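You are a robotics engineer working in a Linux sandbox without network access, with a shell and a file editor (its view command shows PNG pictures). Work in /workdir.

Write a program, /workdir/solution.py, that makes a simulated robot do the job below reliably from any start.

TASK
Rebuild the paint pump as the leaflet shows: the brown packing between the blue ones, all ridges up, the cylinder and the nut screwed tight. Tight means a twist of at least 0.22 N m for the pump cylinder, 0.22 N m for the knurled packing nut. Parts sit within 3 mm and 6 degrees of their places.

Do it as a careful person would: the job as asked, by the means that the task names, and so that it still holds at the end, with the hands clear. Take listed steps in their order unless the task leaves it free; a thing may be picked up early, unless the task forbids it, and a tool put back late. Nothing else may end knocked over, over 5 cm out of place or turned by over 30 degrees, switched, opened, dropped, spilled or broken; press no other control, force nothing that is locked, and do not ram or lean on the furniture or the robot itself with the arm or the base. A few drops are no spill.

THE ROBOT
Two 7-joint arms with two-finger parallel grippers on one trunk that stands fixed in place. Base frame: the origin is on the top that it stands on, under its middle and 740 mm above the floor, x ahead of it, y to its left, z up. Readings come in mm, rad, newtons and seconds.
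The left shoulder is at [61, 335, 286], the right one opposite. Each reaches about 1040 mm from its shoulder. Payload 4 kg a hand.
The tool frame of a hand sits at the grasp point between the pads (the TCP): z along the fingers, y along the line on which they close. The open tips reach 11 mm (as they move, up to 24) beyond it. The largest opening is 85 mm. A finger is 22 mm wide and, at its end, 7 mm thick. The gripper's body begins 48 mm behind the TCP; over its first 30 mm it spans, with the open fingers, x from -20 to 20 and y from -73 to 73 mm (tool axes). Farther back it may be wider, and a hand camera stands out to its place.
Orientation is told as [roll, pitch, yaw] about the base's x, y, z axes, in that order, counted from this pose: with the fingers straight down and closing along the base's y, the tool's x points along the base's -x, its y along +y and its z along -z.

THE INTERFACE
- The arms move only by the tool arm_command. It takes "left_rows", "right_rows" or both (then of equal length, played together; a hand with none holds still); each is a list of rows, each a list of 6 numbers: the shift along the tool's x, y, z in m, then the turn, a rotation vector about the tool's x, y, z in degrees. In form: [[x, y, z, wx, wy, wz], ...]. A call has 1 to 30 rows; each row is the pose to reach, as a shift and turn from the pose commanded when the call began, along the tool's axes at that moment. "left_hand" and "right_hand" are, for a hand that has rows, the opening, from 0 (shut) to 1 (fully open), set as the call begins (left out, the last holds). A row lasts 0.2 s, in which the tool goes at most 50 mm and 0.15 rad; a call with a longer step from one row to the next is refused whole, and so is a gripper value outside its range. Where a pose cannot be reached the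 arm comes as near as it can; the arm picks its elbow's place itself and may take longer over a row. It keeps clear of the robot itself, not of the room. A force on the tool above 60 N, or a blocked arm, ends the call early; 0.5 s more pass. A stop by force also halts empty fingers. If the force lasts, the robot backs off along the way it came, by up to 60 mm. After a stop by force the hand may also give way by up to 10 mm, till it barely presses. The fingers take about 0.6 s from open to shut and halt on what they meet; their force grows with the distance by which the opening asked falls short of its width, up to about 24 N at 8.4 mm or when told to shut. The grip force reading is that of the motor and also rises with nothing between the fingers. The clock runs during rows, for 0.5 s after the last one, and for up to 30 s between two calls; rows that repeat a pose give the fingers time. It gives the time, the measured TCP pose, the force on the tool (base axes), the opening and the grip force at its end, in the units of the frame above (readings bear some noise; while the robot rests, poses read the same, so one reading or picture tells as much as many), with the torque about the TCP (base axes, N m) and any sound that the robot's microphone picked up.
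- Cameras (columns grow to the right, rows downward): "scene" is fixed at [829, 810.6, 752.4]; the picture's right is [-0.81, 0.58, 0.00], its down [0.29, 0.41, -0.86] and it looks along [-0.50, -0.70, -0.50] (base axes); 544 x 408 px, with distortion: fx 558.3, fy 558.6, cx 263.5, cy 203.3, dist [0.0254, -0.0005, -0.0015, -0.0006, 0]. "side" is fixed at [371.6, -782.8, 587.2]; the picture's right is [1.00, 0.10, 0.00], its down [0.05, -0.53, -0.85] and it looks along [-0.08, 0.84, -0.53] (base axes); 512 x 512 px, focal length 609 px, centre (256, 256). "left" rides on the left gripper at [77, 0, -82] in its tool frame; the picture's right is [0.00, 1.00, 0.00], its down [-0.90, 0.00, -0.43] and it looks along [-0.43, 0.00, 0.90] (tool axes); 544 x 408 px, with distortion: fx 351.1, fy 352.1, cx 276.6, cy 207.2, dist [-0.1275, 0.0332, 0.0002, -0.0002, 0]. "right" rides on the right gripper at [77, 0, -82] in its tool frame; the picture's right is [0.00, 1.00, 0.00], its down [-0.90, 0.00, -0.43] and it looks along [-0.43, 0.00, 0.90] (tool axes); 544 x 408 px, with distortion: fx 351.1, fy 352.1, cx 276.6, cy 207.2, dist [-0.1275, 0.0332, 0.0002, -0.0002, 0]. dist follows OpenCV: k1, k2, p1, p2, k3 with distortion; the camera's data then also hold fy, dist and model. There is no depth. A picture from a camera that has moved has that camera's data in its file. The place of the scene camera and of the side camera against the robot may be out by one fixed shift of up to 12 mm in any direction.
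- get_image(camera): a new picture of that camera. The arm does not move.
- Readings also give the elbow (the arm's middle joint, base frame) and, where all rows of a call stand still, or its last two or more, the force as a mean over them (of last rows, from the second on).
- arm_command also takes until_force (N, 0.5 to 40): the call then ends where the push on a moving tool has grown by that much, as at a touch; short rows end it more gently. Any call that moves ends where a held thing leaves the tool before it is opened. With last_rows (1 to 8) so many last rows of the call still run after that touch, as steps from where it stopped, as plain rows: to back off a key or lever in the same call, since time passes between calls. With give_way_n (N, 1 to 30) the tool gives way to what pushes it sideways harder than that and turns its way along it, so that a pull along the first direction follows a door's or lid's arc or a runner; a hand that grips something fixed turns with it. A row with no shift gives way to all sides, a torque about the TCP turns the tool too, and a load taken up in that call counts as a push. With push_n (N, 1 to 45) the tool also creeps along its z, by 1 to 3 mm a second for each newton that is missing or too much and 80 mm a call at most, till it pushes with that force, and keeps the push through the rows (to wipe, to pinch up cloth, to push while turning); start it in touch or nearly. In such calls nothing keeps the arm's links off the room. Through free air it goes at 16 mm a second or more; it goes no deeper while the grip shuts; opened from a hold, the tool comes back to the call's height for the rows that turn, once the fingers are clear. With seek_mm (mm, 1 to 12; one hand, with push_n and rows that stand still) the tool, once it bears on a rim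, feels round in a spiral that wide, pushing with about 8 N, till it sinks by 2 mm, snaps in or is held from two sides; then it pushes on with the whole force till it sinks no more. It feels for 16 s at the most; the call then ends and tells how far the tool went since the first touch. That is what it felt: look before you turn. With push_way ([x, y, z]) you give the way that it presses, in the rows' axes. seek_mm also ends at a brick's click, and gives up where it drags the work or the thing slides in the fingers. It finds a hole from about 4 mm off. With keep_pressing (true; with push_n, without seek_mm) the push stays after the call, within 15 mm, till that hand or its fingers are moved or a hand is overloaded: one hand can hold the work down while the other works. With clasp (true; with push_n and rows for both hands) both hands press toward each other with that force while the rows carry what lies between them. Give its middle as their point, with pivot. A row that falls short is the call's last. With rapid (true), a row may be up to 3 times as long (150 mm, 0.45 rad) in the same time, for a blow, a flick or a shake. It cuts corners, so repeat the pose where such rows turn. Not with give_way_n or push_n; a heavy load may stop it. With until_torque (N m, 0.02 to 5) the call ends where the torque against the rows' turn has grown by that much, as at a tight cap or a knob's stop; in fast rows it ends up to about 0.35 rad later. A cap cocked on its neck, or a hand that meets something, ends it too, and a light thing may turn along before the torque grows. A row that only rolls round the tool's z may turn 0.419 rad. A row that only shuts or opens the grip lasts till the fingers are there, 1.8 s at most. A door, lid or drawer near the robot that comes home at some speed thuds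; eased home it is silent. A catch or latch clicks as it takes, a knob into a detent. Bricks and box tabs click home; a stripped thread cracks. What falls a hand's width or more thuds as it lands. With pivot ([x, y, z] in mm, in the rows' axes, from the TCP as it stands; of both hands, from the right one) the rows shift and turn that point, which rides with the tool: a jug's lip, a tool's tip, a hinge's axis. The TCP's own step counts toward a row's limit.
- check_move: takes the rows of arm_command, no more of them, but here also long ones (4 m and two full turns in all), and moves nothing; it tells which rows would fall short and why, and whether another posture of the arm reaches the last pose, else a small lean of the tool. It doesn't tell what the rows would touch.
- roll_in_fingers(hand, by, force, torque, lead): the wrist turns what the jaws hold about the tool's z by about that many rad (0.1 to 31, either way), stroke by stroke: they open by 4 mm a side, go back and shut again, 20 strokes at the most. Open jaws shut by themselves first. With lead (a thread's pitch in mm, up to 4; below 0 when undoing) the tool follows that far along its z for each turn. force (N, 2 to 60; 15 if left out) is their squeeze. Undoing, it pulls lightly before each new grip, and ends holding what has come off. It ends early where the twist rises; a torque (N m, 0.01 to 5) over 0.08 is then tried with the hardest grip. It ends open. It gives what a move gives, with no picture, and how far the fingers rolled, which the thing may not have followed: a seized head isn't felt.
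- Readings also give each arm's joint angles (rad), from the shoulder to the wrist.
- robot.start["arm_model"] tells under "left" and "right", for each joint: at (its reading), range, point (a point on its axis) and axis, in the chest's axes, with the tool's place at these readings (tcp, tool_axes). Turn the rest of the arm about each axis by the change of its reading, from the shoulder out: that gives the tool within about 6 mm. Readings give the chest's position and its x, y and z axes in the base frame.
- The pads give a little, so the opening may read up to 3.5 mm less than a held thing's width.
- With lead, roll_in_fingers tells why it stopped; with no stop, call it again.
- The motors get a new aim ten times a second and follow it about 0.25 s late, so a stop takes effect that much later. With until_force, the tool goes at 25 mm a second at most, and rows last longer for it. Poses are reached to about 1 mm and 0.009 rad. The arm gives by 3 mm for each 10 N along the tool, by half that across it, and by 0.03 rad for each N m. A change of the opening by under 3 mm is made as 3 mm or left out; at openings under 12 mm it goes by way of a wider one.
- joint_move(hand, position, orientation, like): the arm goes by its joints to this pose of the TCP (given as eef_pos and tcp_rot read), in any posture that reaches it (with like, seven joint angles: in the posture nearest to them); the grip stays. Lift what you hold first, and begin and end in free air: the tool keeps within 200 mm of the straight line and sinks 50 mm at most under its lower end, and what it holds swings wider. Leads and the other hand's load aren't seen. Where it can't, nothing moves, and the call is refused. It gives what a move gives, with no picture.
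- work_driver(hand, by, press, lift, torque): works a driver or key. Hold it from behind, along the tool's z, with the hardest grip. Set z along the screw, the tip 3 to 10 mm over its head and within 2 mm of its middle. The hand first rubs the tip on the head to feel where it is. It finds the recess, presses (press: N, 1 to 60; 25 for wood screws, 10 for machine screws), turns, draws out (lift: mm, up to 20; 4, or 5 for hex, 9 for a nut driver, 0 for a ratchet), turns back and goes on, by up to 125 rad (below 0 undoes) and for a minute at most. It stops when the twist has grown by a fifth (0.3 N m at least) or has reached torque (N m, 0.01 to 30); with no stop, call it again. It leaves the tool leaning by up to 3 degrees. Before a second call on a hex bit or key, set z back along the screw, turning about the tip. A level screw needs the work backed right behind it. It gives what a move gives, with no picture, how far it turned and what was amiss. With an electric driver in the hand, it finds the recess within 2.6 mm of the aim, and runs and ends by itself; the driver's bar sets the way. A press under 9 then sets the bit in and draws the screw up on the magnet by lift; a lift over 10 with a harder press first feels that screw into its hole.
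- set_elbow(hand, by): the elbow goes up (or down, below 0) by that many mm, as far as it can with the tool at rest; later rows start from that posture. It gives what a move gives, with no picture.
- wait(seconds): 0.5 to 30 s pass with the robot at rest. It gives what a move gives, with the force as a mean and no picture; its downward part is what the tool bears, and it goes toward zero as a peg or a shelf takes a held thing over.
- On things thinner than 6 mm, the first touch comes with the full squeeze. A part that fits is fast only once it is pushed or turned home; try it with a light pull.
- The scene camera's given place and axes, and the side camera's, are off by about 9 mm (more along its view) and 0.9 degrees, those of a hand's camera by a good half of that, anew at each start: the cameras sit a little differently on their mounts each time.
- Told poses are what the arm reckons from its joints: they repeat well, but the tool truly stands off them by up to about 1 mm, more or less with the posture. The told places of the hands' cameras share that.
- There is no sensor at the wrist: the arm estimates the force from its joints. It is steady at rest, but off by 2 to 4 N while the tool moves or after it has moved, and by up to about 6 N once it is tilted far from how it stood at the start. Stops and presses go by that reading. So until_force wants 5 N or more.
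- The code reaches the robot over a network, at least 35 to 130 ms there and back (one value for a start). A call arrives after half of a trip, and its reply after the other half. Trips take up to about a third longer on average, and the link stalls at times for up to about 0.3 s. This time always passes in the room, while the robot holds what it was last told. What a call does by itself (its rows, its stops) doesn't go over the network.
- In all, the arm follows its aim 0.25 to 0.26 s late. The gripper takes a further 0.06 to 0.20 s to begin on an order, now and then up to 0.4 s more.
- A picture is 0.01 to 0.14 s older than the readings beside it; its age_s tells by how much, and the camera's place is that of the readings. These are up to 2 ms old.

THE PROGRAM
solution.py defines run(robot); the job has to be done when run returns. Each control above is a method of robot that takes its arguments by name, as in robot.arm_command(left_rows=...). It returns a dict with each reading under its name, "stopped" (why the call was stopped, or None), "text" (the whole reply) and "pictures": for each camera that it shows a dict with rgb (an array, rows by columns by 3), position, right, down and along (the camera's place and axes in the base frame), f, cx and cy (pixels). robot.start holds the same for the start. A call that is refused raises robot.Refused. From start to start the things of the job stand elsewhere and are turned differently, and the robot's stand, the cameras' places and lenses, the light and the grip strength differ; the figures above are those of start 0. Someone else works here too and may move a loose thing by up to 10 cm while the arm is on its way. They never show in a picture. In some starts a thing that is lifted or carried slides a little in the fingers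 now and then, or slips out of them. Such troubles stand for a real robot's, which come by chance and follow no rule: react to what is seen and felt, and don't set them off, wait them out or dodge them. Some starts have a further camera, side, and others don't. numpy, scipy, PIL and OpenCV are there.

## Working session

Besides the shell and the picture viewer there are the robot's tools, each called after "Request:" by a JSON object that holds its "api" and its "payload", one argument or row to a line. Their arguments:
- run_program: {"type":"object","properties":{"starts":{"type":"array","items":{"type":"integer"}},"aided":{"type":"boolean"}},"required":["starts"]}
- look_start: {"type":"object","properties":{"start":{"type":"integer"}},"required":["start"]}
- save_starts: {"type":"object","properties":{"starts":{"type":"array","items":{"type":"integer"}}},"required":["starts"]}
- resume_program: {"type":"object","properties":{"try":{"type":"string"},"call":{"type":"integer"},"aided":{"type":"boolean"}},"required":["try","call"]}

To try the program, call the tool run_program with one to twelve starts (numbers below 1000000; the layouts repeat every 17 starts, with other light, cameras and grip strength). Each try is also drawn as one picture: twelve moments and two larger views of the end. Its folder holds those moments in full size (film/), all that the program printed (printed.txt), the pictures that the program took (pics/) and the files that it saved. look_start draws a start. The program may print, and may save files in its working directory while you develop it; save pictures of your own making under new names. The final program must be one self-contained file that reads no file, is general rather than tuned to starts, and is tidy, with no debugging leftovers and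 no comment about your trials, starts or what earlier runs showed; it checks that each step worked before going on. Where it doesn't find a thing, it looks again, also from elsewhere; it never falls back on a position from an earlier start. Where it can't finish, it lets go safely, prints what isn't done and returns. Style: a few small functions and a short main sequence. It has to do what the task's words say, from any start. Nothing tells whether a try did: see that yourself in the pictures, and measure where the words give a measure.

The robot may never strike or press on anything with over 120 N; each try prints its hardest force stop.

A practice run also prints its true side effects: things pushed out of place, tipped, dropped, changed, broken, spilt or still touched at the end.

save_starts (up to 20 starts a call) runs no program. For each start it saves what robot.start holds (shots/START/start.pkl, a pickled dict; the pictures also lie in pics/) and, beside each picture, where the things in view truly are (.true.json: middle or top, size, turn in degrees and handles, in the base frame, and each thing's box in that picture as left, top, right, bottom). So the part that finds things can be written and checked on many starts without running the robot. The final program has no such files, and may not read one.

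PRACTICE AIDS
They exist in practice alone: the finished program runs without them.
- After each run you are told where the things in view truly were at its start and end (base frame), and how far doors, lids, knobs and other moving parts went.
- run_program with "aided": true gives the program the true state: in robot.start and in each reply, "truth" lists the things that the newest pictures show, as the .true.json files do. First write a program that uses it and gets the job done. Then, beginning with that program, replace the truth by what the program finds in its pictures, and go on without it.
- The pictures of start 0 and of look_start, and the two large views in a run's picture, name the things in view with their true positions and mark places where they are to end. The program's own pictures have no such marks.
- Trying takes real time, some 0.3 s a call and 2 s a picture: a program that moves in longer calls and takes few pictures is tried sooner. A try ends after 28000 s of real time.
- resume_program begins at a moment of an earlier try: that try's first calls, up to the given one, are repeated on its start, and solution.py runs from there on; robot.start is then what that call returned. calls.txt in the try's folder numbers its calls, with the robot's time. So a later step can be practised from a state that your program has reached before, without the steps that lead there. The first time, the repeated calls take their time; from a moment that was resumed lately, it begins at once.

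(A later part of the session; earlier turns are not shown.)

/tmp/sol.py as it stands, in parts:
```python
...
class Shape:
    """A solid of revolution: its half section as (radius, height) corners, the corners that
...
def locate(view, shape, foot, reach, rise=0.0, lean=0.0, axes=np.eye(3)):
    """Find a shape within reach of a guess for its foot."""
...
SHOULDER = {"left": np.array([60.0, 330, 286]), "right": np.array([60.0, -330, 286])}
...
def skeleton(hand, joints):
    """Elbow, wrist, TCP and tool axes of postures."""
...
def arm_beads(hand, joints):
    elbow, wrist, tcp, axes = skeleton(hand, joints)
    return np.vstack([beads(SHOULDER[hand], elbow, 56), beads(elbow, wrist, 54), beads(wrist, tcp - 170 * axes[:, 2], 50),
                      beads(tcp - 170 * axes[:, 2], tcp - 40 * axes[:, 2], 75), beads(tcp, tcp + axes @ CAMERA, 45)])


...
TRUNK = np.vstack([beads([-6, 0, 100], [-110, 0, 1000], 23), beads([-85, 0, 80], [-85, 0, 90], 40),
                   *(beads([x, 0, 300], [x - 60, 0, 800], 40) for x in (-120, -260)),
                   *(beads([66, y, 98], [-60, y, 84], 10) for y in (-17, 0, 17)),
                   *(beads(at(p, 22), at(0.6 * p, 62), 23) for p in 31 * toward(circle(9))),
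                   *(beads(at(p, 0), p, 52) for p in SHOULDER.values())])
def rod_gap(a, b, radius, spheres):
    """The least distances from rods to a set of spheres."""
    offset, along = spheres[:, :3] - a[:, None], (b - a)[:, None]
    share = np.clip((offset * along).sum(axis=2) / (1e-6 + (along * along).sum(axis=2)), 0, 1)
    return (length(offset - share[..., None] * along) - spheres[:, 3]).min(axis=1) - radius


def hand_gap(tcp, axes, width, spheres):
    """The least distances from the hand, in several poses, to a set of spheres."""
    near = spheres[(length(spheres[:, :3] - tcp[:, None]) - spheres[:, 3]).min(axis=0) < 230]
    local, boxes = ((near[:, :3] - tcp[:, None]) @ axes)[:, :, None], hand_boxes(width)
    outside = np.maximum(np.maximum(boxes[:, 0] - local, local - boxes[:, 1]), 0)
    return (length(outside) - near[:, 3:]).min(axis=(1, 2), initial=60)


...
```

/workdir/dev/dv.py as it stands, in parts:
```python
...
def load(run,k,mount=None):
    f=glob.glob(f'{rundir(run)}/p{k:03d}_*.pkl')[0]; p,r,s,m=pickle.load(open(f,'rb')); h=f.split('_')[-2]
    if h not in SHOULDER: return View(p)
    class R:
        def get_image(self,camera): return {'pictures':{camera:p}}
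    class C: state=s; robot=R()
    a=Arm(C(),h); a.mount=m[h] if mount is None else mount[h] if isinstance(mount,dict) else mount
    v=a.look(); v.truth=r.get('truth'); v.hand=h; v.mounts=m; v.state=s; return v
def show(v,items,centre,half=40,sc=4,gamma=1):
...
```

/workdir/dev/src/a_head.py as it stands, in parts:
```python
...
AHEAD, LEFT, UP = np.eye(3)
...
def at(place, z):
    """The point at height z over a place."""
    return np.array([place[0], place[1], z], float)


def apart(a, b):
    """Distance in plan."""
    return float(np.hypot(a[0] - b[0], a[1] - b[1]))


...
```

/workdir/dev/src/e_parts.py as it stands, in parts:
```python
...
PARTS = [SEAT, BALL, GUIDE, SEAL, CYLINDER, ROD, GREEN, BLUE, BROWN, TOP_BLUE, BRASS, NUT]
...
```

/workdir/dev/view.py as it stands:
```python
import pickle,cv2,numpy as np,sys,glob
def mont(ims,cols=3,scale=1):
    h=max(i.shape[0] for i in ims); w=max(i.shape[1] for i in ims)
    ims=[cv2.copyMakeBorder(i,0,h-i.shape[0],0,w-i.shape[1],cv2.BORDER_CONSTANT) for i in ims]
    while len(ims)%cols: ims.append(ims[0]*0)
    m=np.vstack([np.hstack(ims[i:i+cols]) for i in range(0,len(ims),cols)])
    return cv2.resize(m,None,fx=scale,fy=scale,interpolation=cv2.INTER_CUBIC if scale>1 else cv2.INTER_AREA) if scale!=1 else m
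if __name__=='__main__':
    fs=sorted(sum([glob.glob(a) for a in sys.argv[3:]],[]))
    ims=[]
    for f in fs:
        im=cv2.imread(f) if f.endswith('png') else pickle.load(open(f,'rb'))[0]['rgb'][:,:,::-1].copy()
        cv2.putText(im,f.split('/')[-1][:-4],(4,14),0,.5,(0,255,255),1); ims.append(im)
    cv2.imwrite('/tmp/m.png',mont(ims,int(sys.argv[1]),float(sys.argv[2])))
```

```bash
cd /workdir; for s in 5 0 10; do echo == $s; grep -E '#|REFUSED' runs/025_start$s/log.txt | grep -v '# cal ' | cut -c5-130 | grep -v '^$' | head -90; done
```

```text
== 5
 vise [ 321.27 -316.      0.  ] [ 299.49 -321.82    1.99] 0.7834634184837341
 leaflet 0.21706843 [ 486.57 -166.29    0.  ] 56.45915590261646 45.0
 calibrated right [4.42 0.64 1.72] [-0.37  0.43 -0.36] [ 293.38 -314.57    0.  ] 0.4587311670962982
 leaflet 0.37209302 [ 478.81 -161.55    0.  ] 56.45915590261646 45.0
 parts [np.float64(0.76), np.float64(0.8), np.float64(0.79), np.float64(0.84)] {'lve seat': array([ 146., -196.,   19.]), 'lve
 calibrated left [ 0.34  1.   -1.21] [-0.1   0.2  -0.35] [ 293.47 -314.32    0.  ] 0.48977709734336256
 spot valve seat [ 144.29 -196.18   19.  ] [-1.4  0.1 -0. ] 0.73 0.84
 spot valve seat [ 144.53 -196.08   19.  ] [ 0.2  0.1 -0. ] 0.76 0.8
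 inhand valve seat [-0.37  0.   25.7 ] [-0.63  0.5   1.74] [-0.9  0.9] 0.74
 inhand valve seat [-0.37  0.   25.7 ] [-0.84  0.53  1.9 ] [-0.  -0.2] 0.8
 inhand valve seat [-0.37  0.   25.7 ] [-1.45  0.45  2.82] [0.6 1. ] 0.82
 lowered valve seat [-0.05 -0.7  52.7 ] [0. 0. 0.]
 inspect valve seat [-1.17 -1.54  0.  ] 0.66 0.82
 spot valve ball [ 119.59 -130.95   18.  ] [-1. -0. -0.] 0.56 0.96
 spot valve ball [ 120.05 -131.     18.  ] [ 0.5 -0.1 -0. ] 0.63 0.94
 inhand valve ball [-0.07  0.   28.  ] [4.91 0.53 0.11] [-0.4 -0.3] 0.59
 inhand valve ball [-0.07  0.   28.  ] [ 4.4   0.33 -1.8 ] [-0.2  0.1] 0.52
 inhand valve ball [-0.07  0.   28.  ] [ 4.5   0.3  -0.17] [ 0.3 -0.4] 0.66
 lowered valve ball [-0.02  0.17 50.8 ] [0. 0. 0.]
 inspect valve ball [ 0.32 -0.79 -0.  ] 0.81 0.92
 spot ball guide [ 95.82 -64.48   9.  ] [ 0.3  1.1 -0. ] 0.71 0.97
 spot ball guide [ 96.46 -64.48   9.  ] [ 0.6 -0.  -0. ] 0.73 0.86
 inhand ball guide [-0.16  0.   37.4 ] [-1.42  0.68  2.39] [-0.5 -0.3] 0.7
 inhand ball guide [-0.16  0.   37.4 ] [-1.57  0.65  2.44] [-0.2 -0.2] 0.72
 inhand ball guide [-0.16  0.   37.4 ] [-1.21  0.55  2.  ] [-0.4 -0.2] 0.73
 lowered ball guide [-0.57 -0.04 44.4 ] [0. 0. 0.]
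 inspect ball guide [-1.05 -0.71 -0.  ] 0.8 0.99
 spot black seal [ 199.42 -149.11   19.  ] [-0.8 -0.5  0. ] 0.94 0.99
 spot black seal [ 199.33 -148.95   19.  ] [-0.1  0.2 -0. ] 0.94 0.98
 inhand black seal [ 0.4  0.  21.1] [-0.53  0.46  0.31] [-0.4  0.3] 0.91
 inhand black seal [ 0.4  0.  21.1] [-0.56  0.46  0.34] [-0.3  0.4] 0.82
 inhand black seal [ 0.4  0.  21.1] [-0.85  0.5   0.7 ] [-0.6  0.5] 0.79
 lowered black seal [ 0.25 -0.2  39.  ] [0. 0. 0.]
 inspect black seal [ 0.09 -0.19 -0.  ] 0.94 0.97
 spot pump cylinder [ 340.17 -180.26    0.  ] [-1.3 -1.4  0. ] 0.81 0.97
 spot pump cylinder [ 340.14 -180.13    0.  ] [-0.   0.1  0. ] 0.76 0.94
 inhand pump cylinder [ 0.19  0.   90.  ] [ 0.38 -0.08 -0.56] [-0.2 -0.1] 0.76
 inhand pump cylinder [ 0.19  0.   90.  ] [ 0.32 -0.03 -0.61] [-0.1  0. ] 0.66
 inhand pump cylinder [ 0.19  0.   90.  ] [ 0.33 -0.1  -0.61] [-0.4  0.2] 0.74
 lowered pump cylinder [ 0.    0.07 48.7 ] [0. 0. 0.]
 inspect pump cylinder [-0.06 -0.36  0.  ] 0.75 0.93
 spot piston rod [170.11 -64.85   9.  ] [ 0.3 -1.   0. ] 0.59 0.35
 spot piston rod [170.22 -64.88   9.  ] [ 0.1 -0.   0. ] 0.63 0.37
 inhand piston rod [  0.29  -0.   119.  ] [-2.03 -1.33 -1.21] [0.  1.4] 0.42
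 inhand piston rod [  0.29  -0.   119.  ] [-2.7  -2.36 -1.8 ] [0.1 2.1] 0.39
 inhand piston rod [  0.29  -0.   119.  ] [ 0.86 -4.8  -3.25] [ 2.6 -0.6] 0.42
 lowered piston rod [ 0.06 -0.08 72.4 ] [0. 0. 0.]
 inspect piston rod [-0.53 -0.13  0.  ] 0.41 0.85
 spot green gland [ 405.74 -595.76   19.  ] [-1.   0.3 -0. ] 0.81 0.78
 spot green gland [ 405.38 -595.78   19.  ] [-0.4 -0.   0. ] 0.84 0.79
 inhand green gland [-0.22  0.   21.3 ] [ 1.1  -0.07 -1.53] [-0.3  0. ] 0.85
 inhand green gland [-0.22  0.   21.3 ] [ 0.86 -0.2  -1.17] [-0.4 -1.5] 0.83
 inhand green gland [-0.22  0.   21.3 ] [ 0.96 -0.04 -1.21] [-0.4 -0.8] 0.86
 lowered green gland [ -0.28   0.26 153.3 ] [0. 0. 0.]
 inspect green gland [-2.    2.12 -0.  ] 0.76 0.41
 spot lower blue packing [ 340.44 -463.34   19.  ] [ 0.1  0.8 -0. ] 0.89 0.83
 spot lower blue packing [ 339.69 -463.48   19.  ] [-0.7 -0.1  0. ] 0.9 0.9
 inhand lower blue packing [ 0.09  0.   21.4 ] [ 1.25 -0.07 -1.81] [-0.8 -0.3] 0.89
 inhand lower blue packing [ 0.09  0.   21.4 ] [ 0.91 -0.17 -1.46] [ 0.3 -1.3] 0.84
 inhand lower blue packing [ 0.09  0.   21.4 ] [ 0.91  0.01 -1.59] [0.7 1. ] 0.88
 lowered lower blue packing [ -0.12  -0.17 152.8 ] [0. 0. 0.]
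 inspect lower blue packing [ 0.71 -1.29 -0.  ] 0.74 0.47
 spot brown packing [ 352.4 -558.6   19. ] [-1.1  0.2 -0. ] 0.79 0.98
 spot brown packing [ 352.38 -558.49   19.  ] [-0.   0.1  0. ] 0.83 0.99
 inhand brown packing [-0.16 -0.   21.3 ] [ 1.39 -0.02 -2.68] [-1.   0.5] 0.81
 inhand brown packing [-0.16 -0.   21.3 ] [ 0.8  -0.03 -1.94] [-0.1  0.7] 0.86
 inhand brown packing [-0.16 -0.   21.3 ] [ 0.98 -0.05 -2.12] [-0.3 -0. ] 0.85
 lowered brown packing [  0.08   0.02 153.3 ] [0. 0. 0.]
 inspect brown packing [-1.29 -3.19  0.  ] 0.54 0.53
 spot upper blue packing [ 393.29 -500.87   19.  ] [-0.3  0.5 -0. ] 0.9 0.82
 spot upper blue packing [ 393.09 -500.86   19.  ] [-0.2  0.   0. ] 0.9 0.89
 inhand upper blue packing [-0.11  0.   21.5 ] [ 1.09 -0.07 -1.8 ] [-0.5 -0.3] 0.89
 inhand upper blue packing [-0.11  0.   21.5 ] [ 0.1  -0.12 -0.69] [ 1.4 -0.6] 0.87
 inhand upper blue packing [-0.11  0.   21.5 ] [ 0.63 -0.07 -1.47] [1.2 0.4] 0.89
 lowered upper blue packing [  0.02   0.02 152.9 ] [0. 0. 0.]
 inspect upper blue packing [-0.84 -0.23  0.  ] 0.58 0.78
 spot brass gland [ 446.73 -538.56   19.  ] [-0.1  0.1  0. ] 0.84 0.73
 spot brass gland [ 446.25 -538.51   19.  ] [-0.5  0.   0. ] 0.87 0.84
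 inhand brass gland [ 0.12 -0.   22.2 ] [-0.1  -0.07 -0.1 ] [1.  0.7] 0.92
 inhand brass gland [ 0.12 -0.   22.2 ] [-1.2  -0.06  1.15] [2.2 1. ] 0.89
 inhand brass gland [ 0.12 -0.   22.2 ] [-0.65 -0.11  0.43] [1.4 1.2] 0.95
 lowered brass gland [  0.12   0.33 152.7 ] [0. 0. 0.]
 inspect brass gland [-0.18 -0.01  0.  ] 0.67 0.8
 spot packing nut [ 444.35 -285.53   -0.  ] [ 0.8  1.2 -0. ] 0.86 0.83
 spot packing nut [ 443.89 -285.81   -0.  ] [-0.5 -0.3 -0. ] 0.87 0.74
 inhand packing nut [ 0.49  0.   27.6 ] [-0.35 -0.06 -0.24] [0.8 0.6] 0.81
 inhand packing nut [ 0.49  0.   27.6 ] [ 0.04 -0.16 -0.71] [-0.8 -0.8] 0.79
 inhand packing nut [ 0.49  0.   27.6 ] [-0.24 -0.18 -0.37] [-0.6 -0.6] 0.79
 lowered packing nut [ -0.36  -0.28 142.8 ] [0. 0. 0.]
 inspect packing nut [ 0.01 -0.67 -0.  ] 0.75 0.85
== 0
 vise [123.25 -91.4    0.  ] [116.28 -70.58  -8.08] 0.7994349002838135
 leaflet 0.21374318 [-79.48   5.02   0.  ] 181.2918311805233 179.0
 calibrated right [ -1.24  -2.08 -12.5 ] [-0.47  0.11  0.38] [115.38 -69.99   0.  ] 0.5035195344073049
 leaflet 0.3049907 [-88.27  11.42   0.  ] 182.43774677078494 179.0
 parts [np.float64(0.73), np.float64(0.69), np.float64(0.71), np.float64(0.79)] {'lve seat': array([ 306., -144.,   19.]), 'lv
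 calibrated left [ 2.62 -0.36  6.63] [ 0.05 -0.11 -0.19] [115.7  -69.58   0.  ] 0.467381027633732
 spot valve seat [ 307.1  -142.75   19.  ] [ 1.3  1.2 -0. ] 0.68 0.84
 spot valve seat [ 307.49 -143.58   19.  ] [ 0.4 -0.8 -0. ] 0.76 0.83
 inhand valve seat [ 0.01 -0.   26.1 ] [-0.58 -0.24  0.77] [0.6 0.2] 0.82
 inhand valve seat [ 0.01 -0.   26.1 ] [-0.6  -0.28  0.72] [0.4 0.4] 0.9
 inhand valve seat [ 0.01 -0.   26.1 ] [-1.58 -0.35  2.25] [ 1.  -2.3] 0.76
 lowered valve seat [-0.5  -0.23 51.5 ] [0. 0. 0.]
 inspect valve seat [-0.49  5.99  0.  ] 0.66 0.95
 spot valve ball [ 295.81 -212.8    18.  ] [2.1 0.1 0. ] 0.64 0.95
 spot valve ball [ 295.34 -212.62   18.  ] [-0.5  0.2 -0. ] 0.65 0.93
 inhand valve ball [-0.07  0.   28.2 ] [ 2.58 -0.03  0.29] [0.2 0.6] 0.58
 inhand valve ball [-0.07  0.   28.2 ] [ 5.24  0.38 -5.21] [0.7 1.5] 0.54
 inhand valve ball [-0.07  0.   28.2 ] [ 1.75 -0.32 -1.22] [ 0.2 -8.8] 0.46
 lowered valve ball [-0.22 -0.16 50.8 ] [0. 0. 0.]
 inspect valve ball [ 0.12  0.96 -0.  ] 0.87 0.95
 spot ball guide [ 282.71 -280.94    9.  ] [ 1.2  0.9 -0. ] 0.79 0.99
 spot ball guide [ 282.83 -281.24    9.  ] [ 0.1 -0.3 -0. ] 0.8 0.95
 inhand ball guide [ 0.15 -0.   37.3 ] [-1.7  -0.39  1.9 ] [ 0.3 -1. ] 0.79
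 inhand ball guide [ 0.15 -0.   37.3 ] [-1.9  -0.43  2.04] [ 0.4 -1.2] 0.74
 inhand ball guide [ 0.15 -0.   37.3 ] [-1.34 -0.41  1.59] [ 0.1 -0.7] 0.74
 lowered ball guide [ 0.04 -0.36 44.4 ] [0. 0. 0.]
 inspect ball guide [ 0.36 -0.04  0.  ] 0.74 1.0
 spot black seal [ 235.57 -155.22   19.  ] [1.  1.6 0. ] 0.96 0.97
 spot black seal [ 235.85 -155.77   19.  ] [ 0.3 -0.6 -0. ] 0.96 0.97
 inhand black seal [ 0.24  0.   20.7 ] [-0.42 -0.29  0.04] [ 0.  -0.2] 0.95
 inhand black seal [ 0.24  0.   20.7 ] [-0.27 -0.33 -0.23] [0.  0.3] 0.9
 inhand black seal [ 0.24  0.   20.7 ] [-0.47 -0.29  0.03] [ 0.4 -0.2] 0.83
 lowered black seal [ 0.06 -0.16 39.  ] [0. 0. 0.]
 inspect black seal [ 0.17  0.48 -0.  ] 0.72 0.69
 spot pump cylinder [ -20.09 -144.58    0.  ] [1.2 2.1 0. ] 0.78 0.99
 spot pump cylinder [ -19.92 -144.28    0.  ] [0.2 0.3 0. ] 0.72 0.99
 inhand pump cylinder [ 0.21 -0.   90.  ] [ 0.12 -0.12 -0.28] [0.2 0.1] 0.74
 inhand pump cylinder [ 0.21 -0.   90.  ] [ 0.5  -0.14 -0.3 ] [0.2 0.4] 0.58
 inhand pump cylinder [ 0.21 -0.   90.  ] [ 0.18 -0.11 -0.21] [0.1 0.4] 0.7
 lowered pump cylinder [-0.2   0.17 48.8 ] [0. 0. 0.]
 inspect pump cylinder [-0.05  0.19  0.  ] 0.73 0.98
 spot piston rod [ 218.33 -244.47    9.  ] [ 1.4  0.6 -0. ] 0.45 0.37
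 Traceback (most recent call last):
== 10
 vise [122.67 -56.03   0.  ] [112.31 -68.07  -0.44] 0.7847205996513367
 leaflet 0.33094254 [-103.6   -65.31    0.  ] 184.58366236104658 0.0
 calibrated right [ 0.28  0.95 -3.69] [-0.22 -0.06 -0.21] [114.96 -69.17   0.  ] 0.4901569803770261
 leaflet 0.3215358 [-106.93  -66.89    0.  ] 184.58366236104658 0.0
 parts [np.float64(0.68), np.float64(0.72), np.float64(0.78), np.float64(0.84)] {'lve seat': array([ 237., -225.,   19.]), 'lv
 calibrated left [-1.85 -1.35  6.32] [0.01 0.42 0.02] [114.66 -69.86   0.  ] 0.3091935814630343
 spot valve seat [ 236.09 -225.12   19.  ] [-0.6 -0.5 -0. ] 0.78 0.85
 spot valve seat [ 236.13 -225.08   19.  ] [0. 0. 0.] 0.81 0.84
 inhand valve seat [-0.04  0.   25.7 ] [-0.12 -0.3   0.38] [0.1 1.3] 0.83
 inhand valve seat [-0.04  0.   25.7 ] [-0.63 -0.19  1.01] [0.4 0.2] 0.89
 inhand valve seat [-0.04  0.   25.7 ] [ 0.13 -0.17  0.13] [-0.4  2.4] 0.73
 lowered valve seat [ 0.03 -0.1  51.9 ] [0. 0. 0.]
 inspect valve seat [-0.13  5.89  0.  ] 0.64 0.93
 spot valve ball [ 247.57 -294.07   18.  ] [-1.3 -0.5 -0. ] 0.57 0.95
 spot valve ball [ 247.85 -294.05   18.  ] [ 0.3  0.  -0. ] 0.7 0.93
 inhand valve ball [ 0.22 -0.   28.4 ] [ 3.14 -0.39  1.53] [-0.4  0.6] 0.59
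 inhand valve ball [ 0.22 -0.   28.4 ] [ 3.94 -0.5   0.4 ] [-3.1 -0.5] 0.54
 inhand valve ball [ 0.22 -0.   28.4 ] [ 3.59  2.97 -0.76] [ 0.7 -0.2] 0.43
 lowered valve ball [-0.15  0.27 50.7 ] [0. 0. 0.]
 inspect valve ball [-0.73  0.56 -0.  ] 0.84 0.95
 spot ball guide [ 260.99 -363.01    9.  ] [-0.  -0.5 -0. ] 0.78 1.0
 spot ball guide [ 260.83 -363.12    9.  ] [-0.2 -0.1 -0. ] 0.77 0.77
 inhand ball guide [-3.34  0.   36.66] [-0.55  0.01  0.8 ] [ 0.2 -1. ] 0.7
 inhand ball guide [-3.34  0.   36.66] [-0.5  -0.12  0.37] [-0.3 -1.1] 0.67
 inhand ball guide [-3.34  0.   36.66] [-0.72 -0.1   0.99] [ 0. -1.] 0.63
 lowered ball guide [-0.43 -0.04 44.29] [0. 0. 0.]
 inspect ball guide [-0.34 -0.01 -0.  ] 0.8 0.98
 spot black seal [ 173.03 -261.85   19.  ] [-1.  -0.8  0. ] 0.95 1.0
 spot black seal [ 173.3  -261.69   19.  ] [0.3 0.2 0. ] 0.95 0.99
 inhand black seal [ 0.13 -0.   20.3 ] [ 0.01 -0.21  0.14] [0.4 0. ] 0.92
 inhand black seal [ 0.13 -0.   20.3 ] [ 0.08 -0.25  0.03] [0.2 0.1] 0.93
 inhand black seal [ 0.13 -0.   20.3 ] [ 0.02 -0.24  0.16] [0.5 0.1] 0.82
 lowered black seal [-0.37 -0.03 39.1 ] [0. 0. 0.]
 inspect black seal [ 0.04 -0.01 -0.  ] 0.71 0.68
 spot pump cylinder [ -11.03 -187.27    0.  ] [-0.1  0.6  0. ] 0.82 0.99
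 spot pump cylinder [ -10.63 -187.36    0.  ] [ 0.4 -0.1  0. ] 0.77 0.99
 inhand pump cylinder [ 0.33 -0.   90.2 ] [ 0.08  0.12 -0.51] [ 0.2 -0.2] 0.79
 inhand pump cylinder [ 0.33 -0.   90.2 ] [-0.1   0.06 -0.35] [ 0.1 -0.2] 0.66
 inhand pump cylinder [ 0.33 -0.   90.2 ] [-0.17  0.03 -0.28] [ 0.  -0.3] 0.66
 lowered pump cylinder [ 0.15  0.04 48.9 ] [0. 0. 0.]
 inspect pump cylinder [-0.26 -0.26  0.  ] 0.76 0.98
 spot piston rod [ 187.22 -350.56    9.  ] [-0.5 -0.5 -0. ] 0.5 0.78
 spot piston rod [ 187.34 -350.64    9.  ] [ 0.1 -0.1 -0. ] 0.51 0.77
 Traceback (most recent call last):
```

```bash
cd /workdir && grep -n -A28 'calibrated left' runs/025_start3/log.txt | cut -c1-220; grep lowered runs/025_start3/log.txt; tail -32 runs/025_start10/log.txt | head -14 | cut -c1-220
```

```text
48:   # calibrated left [ 7.66 -1.81  6.97] [0.42 0.29 0.4 ] [ 293.6  -314.34    0.  ] 0.44296855406072977
49-  32   148   79.4 arm_c l [302.2, -305.3, 124.6] [-0.0, -0.15, -2.36] w 40.8 0.2 F [-0.5, 0.1, 0.0] q [-1.8, -1.1, -2.5, 0.8, -0.7, 1.4, -1.6]
50-  33   151   81.7 joint l [142.7, -225.3, 154.8] [0.0, -0.12, -2.35] w 40.8 0.1 F [-0.7, 0.8, -0.4] q [-1.5, -0.7, -2.6, 1.4, -0.5, 1.1, -1.8]
51-  34 picture 15 left
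52-   # spot valve seat [ 134.55 -234.37   19.  ] [ 1.1 -0.2 -0. ] 0.79 0.75
53-  35   155   83.1 arm_c l [135.7, -232.4, 69.8] [0.0, -0.12, -2.35] w 40.8 0.0 F [-0.2, 0.6, -0.1] q [-1.5, -0.8, -2.7, 1.4, -0.6, 0.9, -1.7]
54-  36 picture 16 left
55-   # spot valve seat [ 134.48 -234.58   19.  ] [-0.1 -0.2 -0. ] 0.8 0.74
56-  37   160   85.1 arm_c l [136.4, -232.3, 44.5] [0.0, -0.12, -2.35] w 40.8 0.2 F [-1.0, -0.9, -0.5] q [-1.5, -0.9, -2.7, 1.5, -0.6, 0.9, -1.7]
57-  38   164   86.9 arm_c l [136.3, -232.3, 44.8] [0.0, -0.12, -2.36] w 27.6 35.0 F [0.0, 0.4, 1.0] q [-1.5, -0.9, -2.7, 1.5, -0.6, 0.9, -1.7]
58-  39 picture 17 left
59-   # inhand valve seat [ 0.12  0.   25.67] [-0.56 -0.05  1.75] [-0.2 -0.5] 0.83
60-  40   168   88.5 arm_c l [136.7, -232.1, 70.1] [0.0, -0.12, -2.36] w 27.6 34.9 F [-0.6, 0.0, -0.5] q [-1.5, -0.9, -2.6, 1.4, -0.6, 0.9, -1.7]
61-  41   172   89.9 arm_c l [143.3, -224.8, 154.9] [0.0, -0.12, -2.36] w 27.6 34.9 F [-0.5, -0.5, -0.1] q [-1.5, -0.7, -2.6, 1.4, -0.5, 1.1, -1.7]
62-  42 picture 18 left
63-   # inhand valve seat [ 0.12  0.   25.67] [-0.75 -0.26  2.04] [ 0.4 -1. ] 0.73
64-  43   179   92.5 joint l [295.9, -313.1, 114.4] [0.0, -0.12, -2.61] w 27.6 35.0 F [-0.7, 1.4, 0.8] q [-1.9, -1.1, -2.6, 0.7, -0.6, 1.4, -1.5]
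65-  44 picture 19 left
66-   # inhand valve seat [ 0.12  0.   25.67] [-1.32 -0.32  2.73] [ 0.5 -0.8] 0.7
67-  45   183   93.9 arm_c l [296.3, -312.6, 82.1] [0.0, -0.12, -2.62] w 27.6 35.0 F [-0.1, 0.7, -1.0] q [-1.9, -1.1, -2.6, 0.7, -0.6, 1.4, -1.4]
68-  46   188   95.3 arm_c l [296.4, -313.1, 78.7] [0.0, -0.12, -2.61] w 27.6 34.8 F [-1.1, 3.0, 4.0] q [-1.9, -1.1, -2.6, 0.7, -0.6, 1.4, -1.4]
69-   # lowered valve seat [ 0.24 -0.24 53.2 ] [0. 0. 0.]
70-  47   190   96.0 arm_c l [296.2, -312.9, 79.0] [-0.0, -0.12, -2.61] w 27.6 34.7 F [0.0, 1.3, -0.5] q [-1.9, -1.1, -2.6, 0.7, -0.6, 1.4, -1.4]
71-  48   192   97.0 arm_c l [296.4, -312.8, 82.9] [0.0, -0.12, -2.61] w 27.6 35.5 F [-0.2, 0.7, -0.6] q [-1.9, -1.1, -2.6, 0.7, -0.6, 1.4, -1.4]
72-  49   195   98.3 arm_c l [296.5, -313.4, 78.6] [0.0, -0.12, -2.61] w 27.6 34.5 F [-1.1, 2.3, 4.1] q [-1.9, -1.1, -2.6, 0.7, -0.6, 1.4, -1.4]
73-   # lowered valve seat [ 0.34 -0.54 53.1 ] [0. 0. 0.]
74-  50   196   99.0 arm_c l [296.3, -313.3, 79.0] [0.0, -0.12, -2.61] w 27.6 34.6 F [-0.9, 0.7, 0.0] q [-1.9, -1.1, -2.6, 0.7, -0.6, 1.4, -1.4]
75-  51   199  100.0 arm_c l [297.3, -312.0, 83.3] [0.0, -0.12, -2.61] w 27.6 34.8 F [-1.6, 0.5, -0.6] q [-1.9, -1.1, -2.6, 0.7, -0.6, 1.4, -1.4]
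76-  52   201  100.9 arm_c l [296.8, -312.9, 82.9] [0.0, -0.12, -2.61] w 27.6 34.8 F [-0.6, 0.4, -0.4] q [-1.9, -1.1, -2.6, 0.7, -0.6, 1.4, -1.4]
   # lowered valve seat [ 0.24 -0.24 53.2 ] [0. 0. 0.]
   # lowered valve seat [ 0.34 -0.54 53.1 ] [0. 0. 0.]
   # lowered valve seat [ 0.34  0.06 53.2 ] [1.1 0.  0. ]
   # lowered valve seat [ 0.54 -0.34 53.1 ] [0.55 0.95 0.  ]
   # lowered valve seat [-0.46  0.06 53.3 ] [-0.55  0.95  0.  ]
   # lowered valve seat [-0.76 -0.04 53.2 ] [-1.1  0.   0. ]
   # lowered valve seat [-0.66 -1.34 53.2 ] [-0.55 -0.95  0.  ]
   # lowered valve seat [ 0.34 -0.54 53.1 ] [ 0.55 -0.95  0.  ]
   # lowered valve seat [ 2.74 -1.04 54.4 ] [2.2 0.  0. ]
   # lowered valve seat [ 1.54  0.56 53.  ] [1.56 1.56 0.  ]
   # lowered valve seat [-0.26  2.06 54.4 ] [0.  2.2 0. ]
   # lowered valve seat [-0.56  0.76 53.2 ] [-1.56  1.56  0.  ]
   # lowered valve seat [-1.16 -0.44 53.  ] [-2.2  0.   0. ]
   # lowered valve seat [-1.56 -1.04 53.4 ] [-1.56 -1.56  0.  ]
   # lowered valve seat [-0.16 -1.74 54.  ] [-0.  -2.2  0. ]
   # lowered valve seat [ 1.34 -1.54 53.8 ] [ 1.56 -1.56  0.  ]
 167   727  355.0 joint l [128.1, -74.0, 253.8] [0.0, 0.0, 2.88] w 52.0 0.1 F [1.0, -0.4, -0.5] q [1.7, 0.3, 0.4, 1.7, -0.1, 1.2, -1.0]
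 168 picture 45 left
   # inspect pump cylinder [-0.26 -0.26  0.  ] 0.76 0.98
 169   732  357.4 arm_c l [127.8, -73.7, 253.0] [0.0, 0.0, 2.88] w 26.0 0.0 F [0.8, -0.4, -0.2] q [1.7, 0.3, 0.4, 1.7, -0.1, 1.2, -1.0]
 170   739  361.8 joint l [187.6, -336.5, 258.5] [0.0, 0.12, 1.57] w 26.0 0.1 F [-1.2, -1.8, 1.8] q [1.4, 0.9, 0.1, 0.6, -0.1, 1.5, 0.2]
 171 picture 46 left
   # spot piston rod [ 187.22 -350.56    9.  ] [-0.5 -0.5 -0. ] 0.5 0.78
 172   742  362.8 arm_c l [188.1, -338.2, 249.2] [0.0, 0.12, 1.57] w 26.0 0.1 F [-0.9, -1.6, 1.5] q [1.4, 0.9, 0.2, 0.6, -0.2, 1.5, 0.3] left hand out of reach, approached as far as the arm can: row 1 (row 1: the arm wou
 173 picture 47 left
   # spot piston rod [ 187.34 -350.64    9.  ] [ 0.1 -0.1 -0. ] 0.51 0.77
 174   746  363.7 arm_c l [187.9, -338.2, 248.4] [0.0, 0.12, 1.57] w 26.0 0.0 F [-0.6, -1.5, 1.6] q [1.4, 0.9, 0.2, 0.6, -0.2, 1.5, 0.3] left hand out of reach, approached as far as the arm can: row 1 (row 1: the arm wou
 175   747  364.5 arm_c l [187.8, -338.2, 248.5] [0.0, 0.12, 1.57] w 26.0 0.1 F [-0.7, -1.4, 1.6] q [1.4, 0.9, 0.2, 0.6, -0.2, 1.5, 0.3] left hand out of reach, approached as far as the arm can: row 1 (row 1: the arm wou
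 176   748  365.2 arm_c l [187.9, -338.2, 248.5] [0.0, 0.12, 1.57] w 26.0 0.1 F [-0.7, -1.6, 1.7] q [1.4, 0.9, 0.2, 0.6, -0.2, 1.5, 0.3] left hand out of reach, approached as far as the arm can: row 1 (row 1: the arm wou
 177   749  366.0 arm_c l [187.9, -338.2, 248.5] [0.0, 0.12, 1.57] w 26.0 0.1 F [-0.7, -1.5, 1.6] q [1.4, 0.9, 0.2, 0.6, -0.2, 1.5, 0.3] left hand out of reach, approached as far as the arm can: row 1 (row 1: the arm wou
```

```bash
cd /workdir && grep -h 'out of reach' runs/025_start10/calls.txt runs/025_start10/printed.txt | head -3; sed -n 170,174p runs/025_start10/calls.txt | cut -c1-400; grep -h -o 'out of reach.*' runs/0*/printed.txt | sort | uniq -c | head; grep -h -E 'arm_c|roll_' runs/025_start5/log.txt | grep -E 'roll_|stopped' | cut -c1-260;  python3 dev/view.py 4 .75 'runs/025_start0/p04[56]*.pkl' 'runs/025_start5/p04[6-9]*.pkl' 'runs/025_start5/p05[01]*.pkl' 'runs/025_start10/p04[67]*.pkl'  'runs/025_start0/p02[01]*.pkl'
```

```text
170 361.8 s joint_move
171 361.8 s get_image
172 362.8 s arm_command
173 362.9 s get_image
174 363.7 s arm_command
      1 out of reach, approached as far as the arm can: row 4 (row 4: joint 4 at its end (1 is at the should
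 125   432  219.2 arm_c r [293.2, -314.5, 138.7] [0.0, 0.0, -3.14] w 38.0 30.6 F [-0.7, -1.0, -6.7] q [0.2, 0.1, 0.2, 2.4, -0.0, 0.6, -0.0] stopped in row 11 (right hand): the force on the tool changed by as much as was asked; the commanded pose now lies on th
 150   654  313.3 roll_ r [293.9, -314.2, 132.1] [0.0, 0.0, -2.91] w 58.5 0.2 F [1.1, 0.8, 0.5] q [-0.4, 0.2, -0.5, 2.4, 0.2, 0.6, -0.0] fingers rolled: 0.017 strokes: 2 stopped: the twist at the wrist rose to the torque asked for
 297  1165  523.8 arm_c r [292.6, -315.1, 170.4] [0.0, -0.0, -2.62] w 48.5 30.3 F [0.8, -1.0, -3.2] q [0.0, 0.0, -0.0, 2.3, 0.0, 0.8, 0.5] stopped in row 24 (right hand): the force on the tool changed by as much as was asked; the commanded pose now lies on the
 318  1418  601.4 roll_ r [293.9, -314.5, 164.1] [0.0, 0.0, -2.87] w 75.2 0.1 F [-0.4, 0.7, 0.3] q [0.7, 0.0, 0.7, 2.4, -0.0, 0.7, 0.3] fingers rolled: 0.017 strokes: 2 stopped: the twist at the wrist rose to the torque asked for
```

View /tmp/m.png

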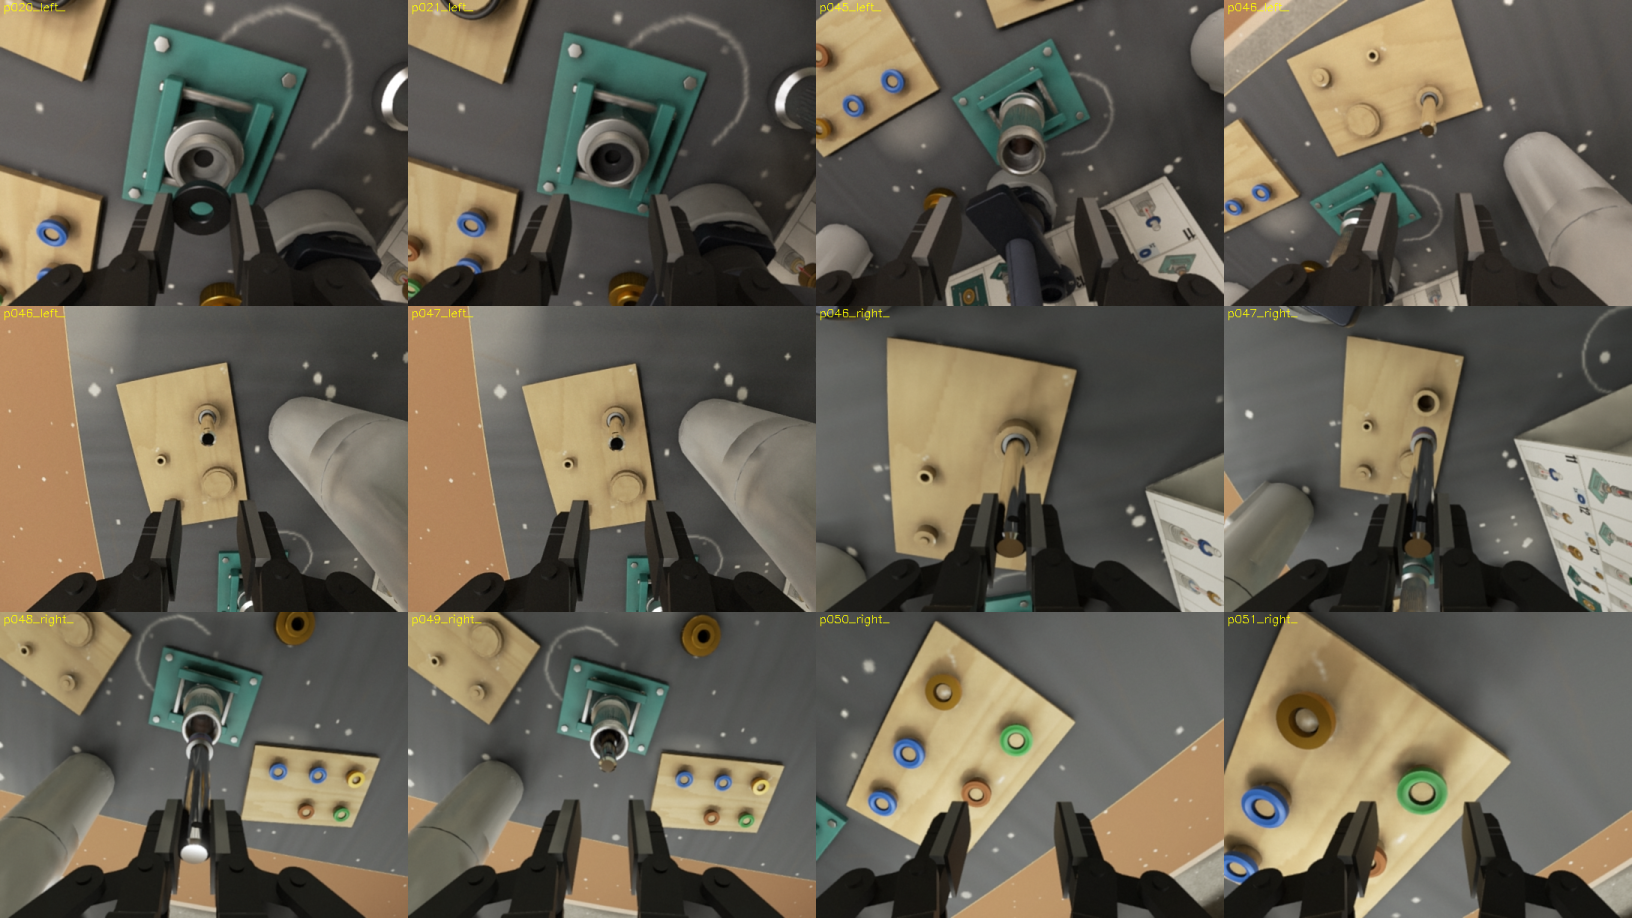

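```bash
cd /workdir && sed -i 's/e\[:160\]/e[:330]/' dev/log.py; cat > /tmp/t5.py <<'E'
import sys; sys.path.insert(0,'/workdir/dev')
from dv import *
import dv
dv.rundir=lambda r:'/workdir/runs/025_start10'
v=load(25,47); s=v.state
print(s['text'][-900:])
q=np.array(s['left_joint angles']); qr=np.array(s['right_joint angles']); print(q,qr,s['right_elbow'])
e,w,t,a=skeleton('left',q[None])
for name,sp in (('trunk',TRUNK),('other',arm_beads('right',qr))):
    print(name,hand_gap(t,a,26,sp),rod_gap(w,t-170*a[...,2],50,sp),rod_gap(e,w,56,sp),rod_gap(SHOULDER['left']+.4*(e-SHOULDER['left']),e,58,sp))
print(e,w,t)
E
python3 /tmp/t5.py; python3 dev/view.py 3 1 'runs/025_start10/film/*11*.png' 'runs/025_start10/film/*12*.png'; ls runs/025_start10/film
```

```text
lock: 362.8
left_eef_pos: [188.1, -338.2, 249.2]
left_tcp_rot: [0.002, 0.121, 1.569]
left_force: [-0.9, -1.6, 1.5]
left_ft_torque: [0.14, -0.12, 0.03]
left_gripper_width: 26.0
left_finger_force: 0.1
left_joint angles: [1.421, 0.899, 0.183, 0.646, -0.176, 1.489, 0.262]
left_elbow: [114.8, 3.8, 546.8]
left hand out of reach, approached as far as the arm can: row 1 (row 1: the arm would meet the other arm; short by 18.0 mm and 0.0 rad)
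right_eef_pos: [358.6, -705.3, 320.3]
right_tcp_rot: [-0.003, -0.002, 2.239]
right_force: [-1.0, -0.4, -1.0]
right_ft_torque: [0.04, -0.21, 0.09]
right_gripper_width: 85.1
right_finger_force: 0.1
right_joint angles: [-0.885, 0.412, 0.03, 1.293, -0.016, 1.44, 0.012]
right_elbow: [162.1, -464.0, 670.8]
left joints allow a turn about the tool's z of: [1.222, -3.491]
chest position: [0.1, 0.0, 285.8]
chest axes: [[1.0, 0.0, 0.0], [0.0, 1.0, 0.0], [0.0, 0.0, 1.0]]
[ 1.42  0.9   0.18  0.65 -0.18  1.49  0.26] [-0.89  0.41  0.03  1.29 -0.02  1.44  0.01] [162.1, -464.0, 670.8]
trunk [30.22] [84.87] [86.89] [58.32]
other [-13.52] [4.33] [21.7] [287.26]
[[109.15   4.33 547.9 ]] [[ 189.82 -299.36  558.49]] [[ 189.14 -336.43  251.21]]
00_0s.png
01_21s.png
02_61s.png
03_81s.png
04_100s.png
05_120s.png
06_152s.png
07_182s.png
08_215s.png
09_256s.png
10_315s.png
11_371s.png
```

```bash
cd /workdir && cat >> dev/dv.py <<'E'
def use(run,s):
    import dv; dv.rundir=lambda r=0:f'/workdir/runs/{run:03d}_start{s}'
def notes(run,s,key):
    """(picture number, note line) for notes containing key"""
    n=0; out=[]
    for l in open(f'/workdir/runs/{run:03d}_start{s}/log.txt'):
        w=l.split()
        if len(w)>2 and w[1]=='picture': n=int(w[2])
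        elif l.startswith('   #') and key in l: out.append((n,l[5:].strip()))
    return out
E
cat > /tmp/t6.py <<'E'
import sys; sys.path.insert(0,'/workdir/dev')
from dv import *
sec=[(0,0),(10,0),(10,16),(6.8,16),(6.8,119.7),(5,122),(0,122)]
V={'top':Shape(sec,[4,5]),'top1':Shape(sec,[4]),'t+p':Shape(sec,[4,5,2]),'t1+p':Shape(sec,[4,2]),'t+p+w':Shape(sec,[4,5,2],[(6.8,60,118)])}
ims=[]
for s in (0,5,10):
    use(25,s)
    for n,l in notes(25,s,'piston rod'):
        if l.startswith(('lowered','Trace')): continue
        v=load(25,n); t=[t for t in v.truth if t['name']=='piston rod']
        if not t: print(s,n,'no truth'); continue
        if n==46 and s==0: print(t[0])
        f=np.array(t[0]['centre'])-61*UP; o=[]
        for k,sh in V.items():
            fx=locate(v,sh,f+[2,2,0],6); o.append(f'{k} {(fx.foot-f)[:2].round(1)} {fx.score:.2f}')
        print(s,n,l[:8],*o,sep='  '); fx=locate(v,V['t+p'],f,3)
        ims.append(show(v,[(V['t+p'],fx)],f+75*UP,half=90,sc=2))
cv2.imwrite('/tmp/m.png',mont(ims,5))
E
python3 /tmp/t6.py
```

```text
{'name': 'piston rod', 'centre': [217.0, -245.0, 70.0], 'size': [20.0, 20.0, 122.0], 'yaw': 80.0, 'tilt': 0, 'foot_top_z': [9.0, 131.0]}
0  46  spot pis  top [1.4 0.5] 0.50  top1 [ 0.1 -0.7] 0.42  t+p [1.5 0.2] 0.55  t1+p [-1.1 -0.2] 0.57  t+p+w [1.5 0.4] 0.48
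5  44  spot pis  top [ 0.2 -0.7] 0.66  top1 [-0.5 -3.1] 0.49  t+p [ 0.4 -0.5] 0.62  t1+p [ 0.7 -0.2] 0.56  t+p+w [-0.  -0.7] 0.53
5  45  spot pis  top [ 0.2 -0.9] 0.61  top1 [ 0.3 -0.8] 0.58  t+p [ 0.2 -0.7] 0.65  t1+p [ 0.3 -0.6] 0.65  t+p+w [ 0.  -0.8] 0.67
5  46  inhand p  top [ 0.8 -1. ] 0.64  top1 [ 0.6 -4.2] 0.39  t+p [ 0.8 -1. ] 0.70  t1+p [ 0.7 -1.1] 0.67  t+p+w [ 0.2 -1.3] 0.57
5  47  inhand p  top [ 0.8 -1.1] 0.58  top1 [ 0.3 -4.2] 0.39  t+p [ 0.5 -1.4] 0.68  t1+p [-1.7  3.2] 0.60  t+p+w [ 0.6 -1.3] 0.62
5  48  inhand p  top [ 0.4 -1.5] 0.68  top1 [-2.  -2.1] 0.58  t+p [-0.5 -1.4] 0.63  t1+p [-0.6 -1.4] 0.67  t+p+w [-0.5 -1.4] 0.59
5  49  inspect   top [-0.1 -0.7] 0.43  top1 [ 0.2 -0.8] 0.39  t+p [-0.  -0.8] 0.43  t1+p [ 0.1 -1. ] 0.41  t+p+w [-0.1 -0.7] 0.39
10  46  spot pis  top [0.2 0.5] 0.66  top1 [2.3 0.9] 0.48  t+p [-0.2  0.5] 0.64  t1+p [-0.5  0.4] 0.59  t+p+w [0.  0.5] 0.51
10  47  spot pis  top [0.2 0.1] 0.63  top1 [ 1.4 -1. ] 0.52  t+p [-0.   0.3] 0.63  t1+p [-0.8  0.5] 0.62  t+p+w [-0.1  0.2] 0.50
```

View /tmp/m.png

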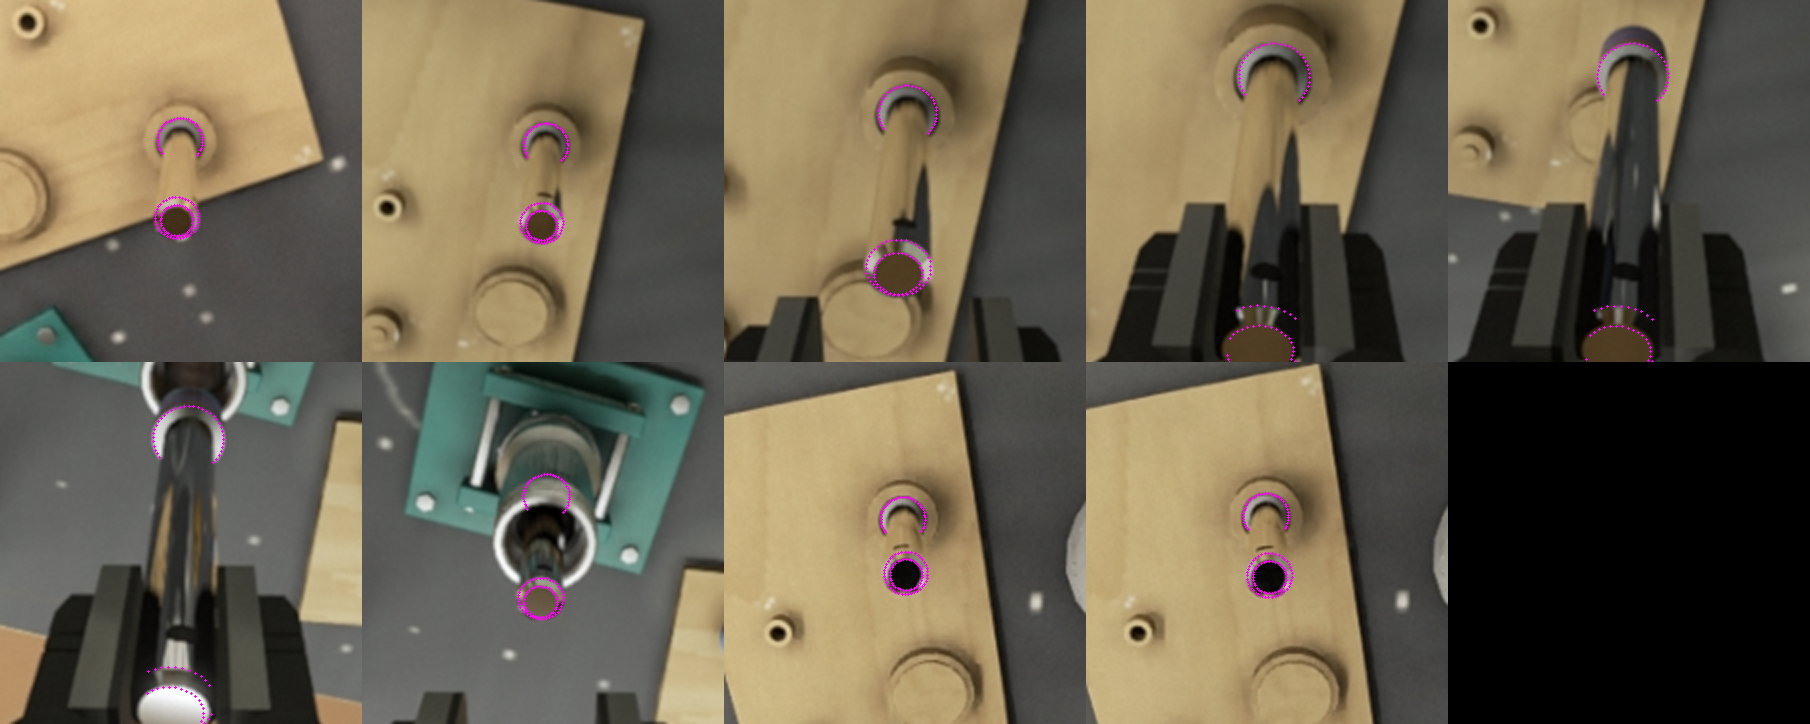

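```bash
cd /workdir && cat > /tmp/t7.py <<'E'
import sys; sys.path.insert(0,'/workdir/dev')
from dv import *
ims=[]; s=5; use(25,s); pump={'left':np.array([293.47,-314.32,0]),'right':np.array([293.38,-314.57,0])}
for (n,l),p in zip(notes(25,s,'inspect'),PARTS):
    v=load(25,n); h=at(pump[v.hand],p.home)
    print(n,p.name,[(t['name'][:9],t['centre'],t['tilt'],t.get('foot_top_z')) for t in v.truth if apart(t['centre'],h)<10][-2:])
    ims.append(show(v,[],h+p.shape.height*UP,half=48,sc=3))
print([(t['name'][:9],t['centre'],t['tilt'],t.get('foot_top_z')) for t in v.truth if apart(t['centre'],h)<10])
cv2.imwrite('/tmp/m.png',mont(ims,6))
E
python3 /tmp/t7.py
```

```text
19 valve seat [('valve sea', [294.0, -315.0, 41.0], 0, [38.0, 44.0])]
25 valve ball [('valve sea', [294.0, -315.0, 41.0], 0, [38.0, 44.0]), ('valve bal', [294.0, -315.0, 49.0], 4, [41.0, 58.0])]
31 ball guide [('valve bal', [294.0, -315.0, 49.0], 4, [41.0, 58.0]), ('ball guid', [293.0, -315.0, 56.0], 0, [44.0, 67.0])]
37 black seal [('ball guid', [293.0, -315.0, 56.0], 0, [44.0, 67.0]), ('black sea', [294.0, -315.0, 40.0], 0, [38.0, 42.0])]
43 pump cylinder [('black sea', [294.0, -315.0, 40.0], 0, [38.0, 42.0]), ('pump cyli', [294.0, -315.0, 94.0], 0, [42.0, 146.0])]
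49 piston rod [('piston ro', [293.0, -314.0, 133.0], 0, [72.0, 194.0]), ('pump cyli', [294.0, -315.0, 94.0], 0, [42.0, 146.0])]
55 green gland [('green gla', [293.0, -315.0, 127.0], 0, [124.0, 129.0]), ('pump cyli', [294.0, -315.0, 94.0], 0, [42.0, 146.0])]
61 lower blue packing [('blue pack', [294.0, -314.0, 132.0], 0, [129.0, 134.0]), ('pump cyli', [294.0, -315.0, 94.0], 0, [42.0, 146.0])]
67 brown packing [('brown pac', [293.0, -314.0, 136.0], 0, [134.0, 138.0]), ('pump cyli', [294.0, -315.0, 94.0], 0, [42.0, 146.0])]
73 upper blue packing [('blue pack', [294.0, -314.0, 141.0], 0, [138.0, 143.0]), ('pump cyli', [294.0, -315.0, 94.0], 0, [42.0, 146.0])]
79 brass gland [('brass gla', [294.0, -314.0, 146.0], 0, [143.0, 150.0]), ('pump cyli', [294.0, -315.0, 94.0], 0, [42.0, 146.0])]
85 packing nut [('pump cyli', [294.0, -315.0, 94.0], 0, [42.0, 146.0]), ('knurled p', [294.0, -315.0, 150.0], 0, [137.0, 163.0])]
[('valve sea', [294.0, -315.0, 41.0], 0, [38.0, 44.0]), ('valve bal', [294.0, -315.0, 49.0], 4, [41.0, 58.0]), ('ball guid', [294.0, -315.0, 56.0], 0, [44.0, 67.0]), ('black sea', [294.0, -315.0, 40.0], 0, [38.0, 42.0]), ('piston ro', [293.0, -314.0, 133.0], 0, [72.0, 194.0]), ('green gla', [293.0, -315.0, 127.0], 0, [124.0, 129.0]), ('blue pack', [294.0, -314.0, 132.0], 0, [129.0, 134.0]), ('brown pac', [293.0, -314.0, 136.0], 0, [134.0, 138.0]), ('blue pack', [294.0, -314.0, 140.0], 0, [138.0, 143.0]), ('brass gla', [294.0, -314.0, 146.0], 0, [143.0, 150.0]), ('pump cyli', [294.0, -315.0, 94.0], 0, [42.0, 146.0]), ('knurled p', [294.0, -315.0, 150.0], 0, [137.0, 163.0])]
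```

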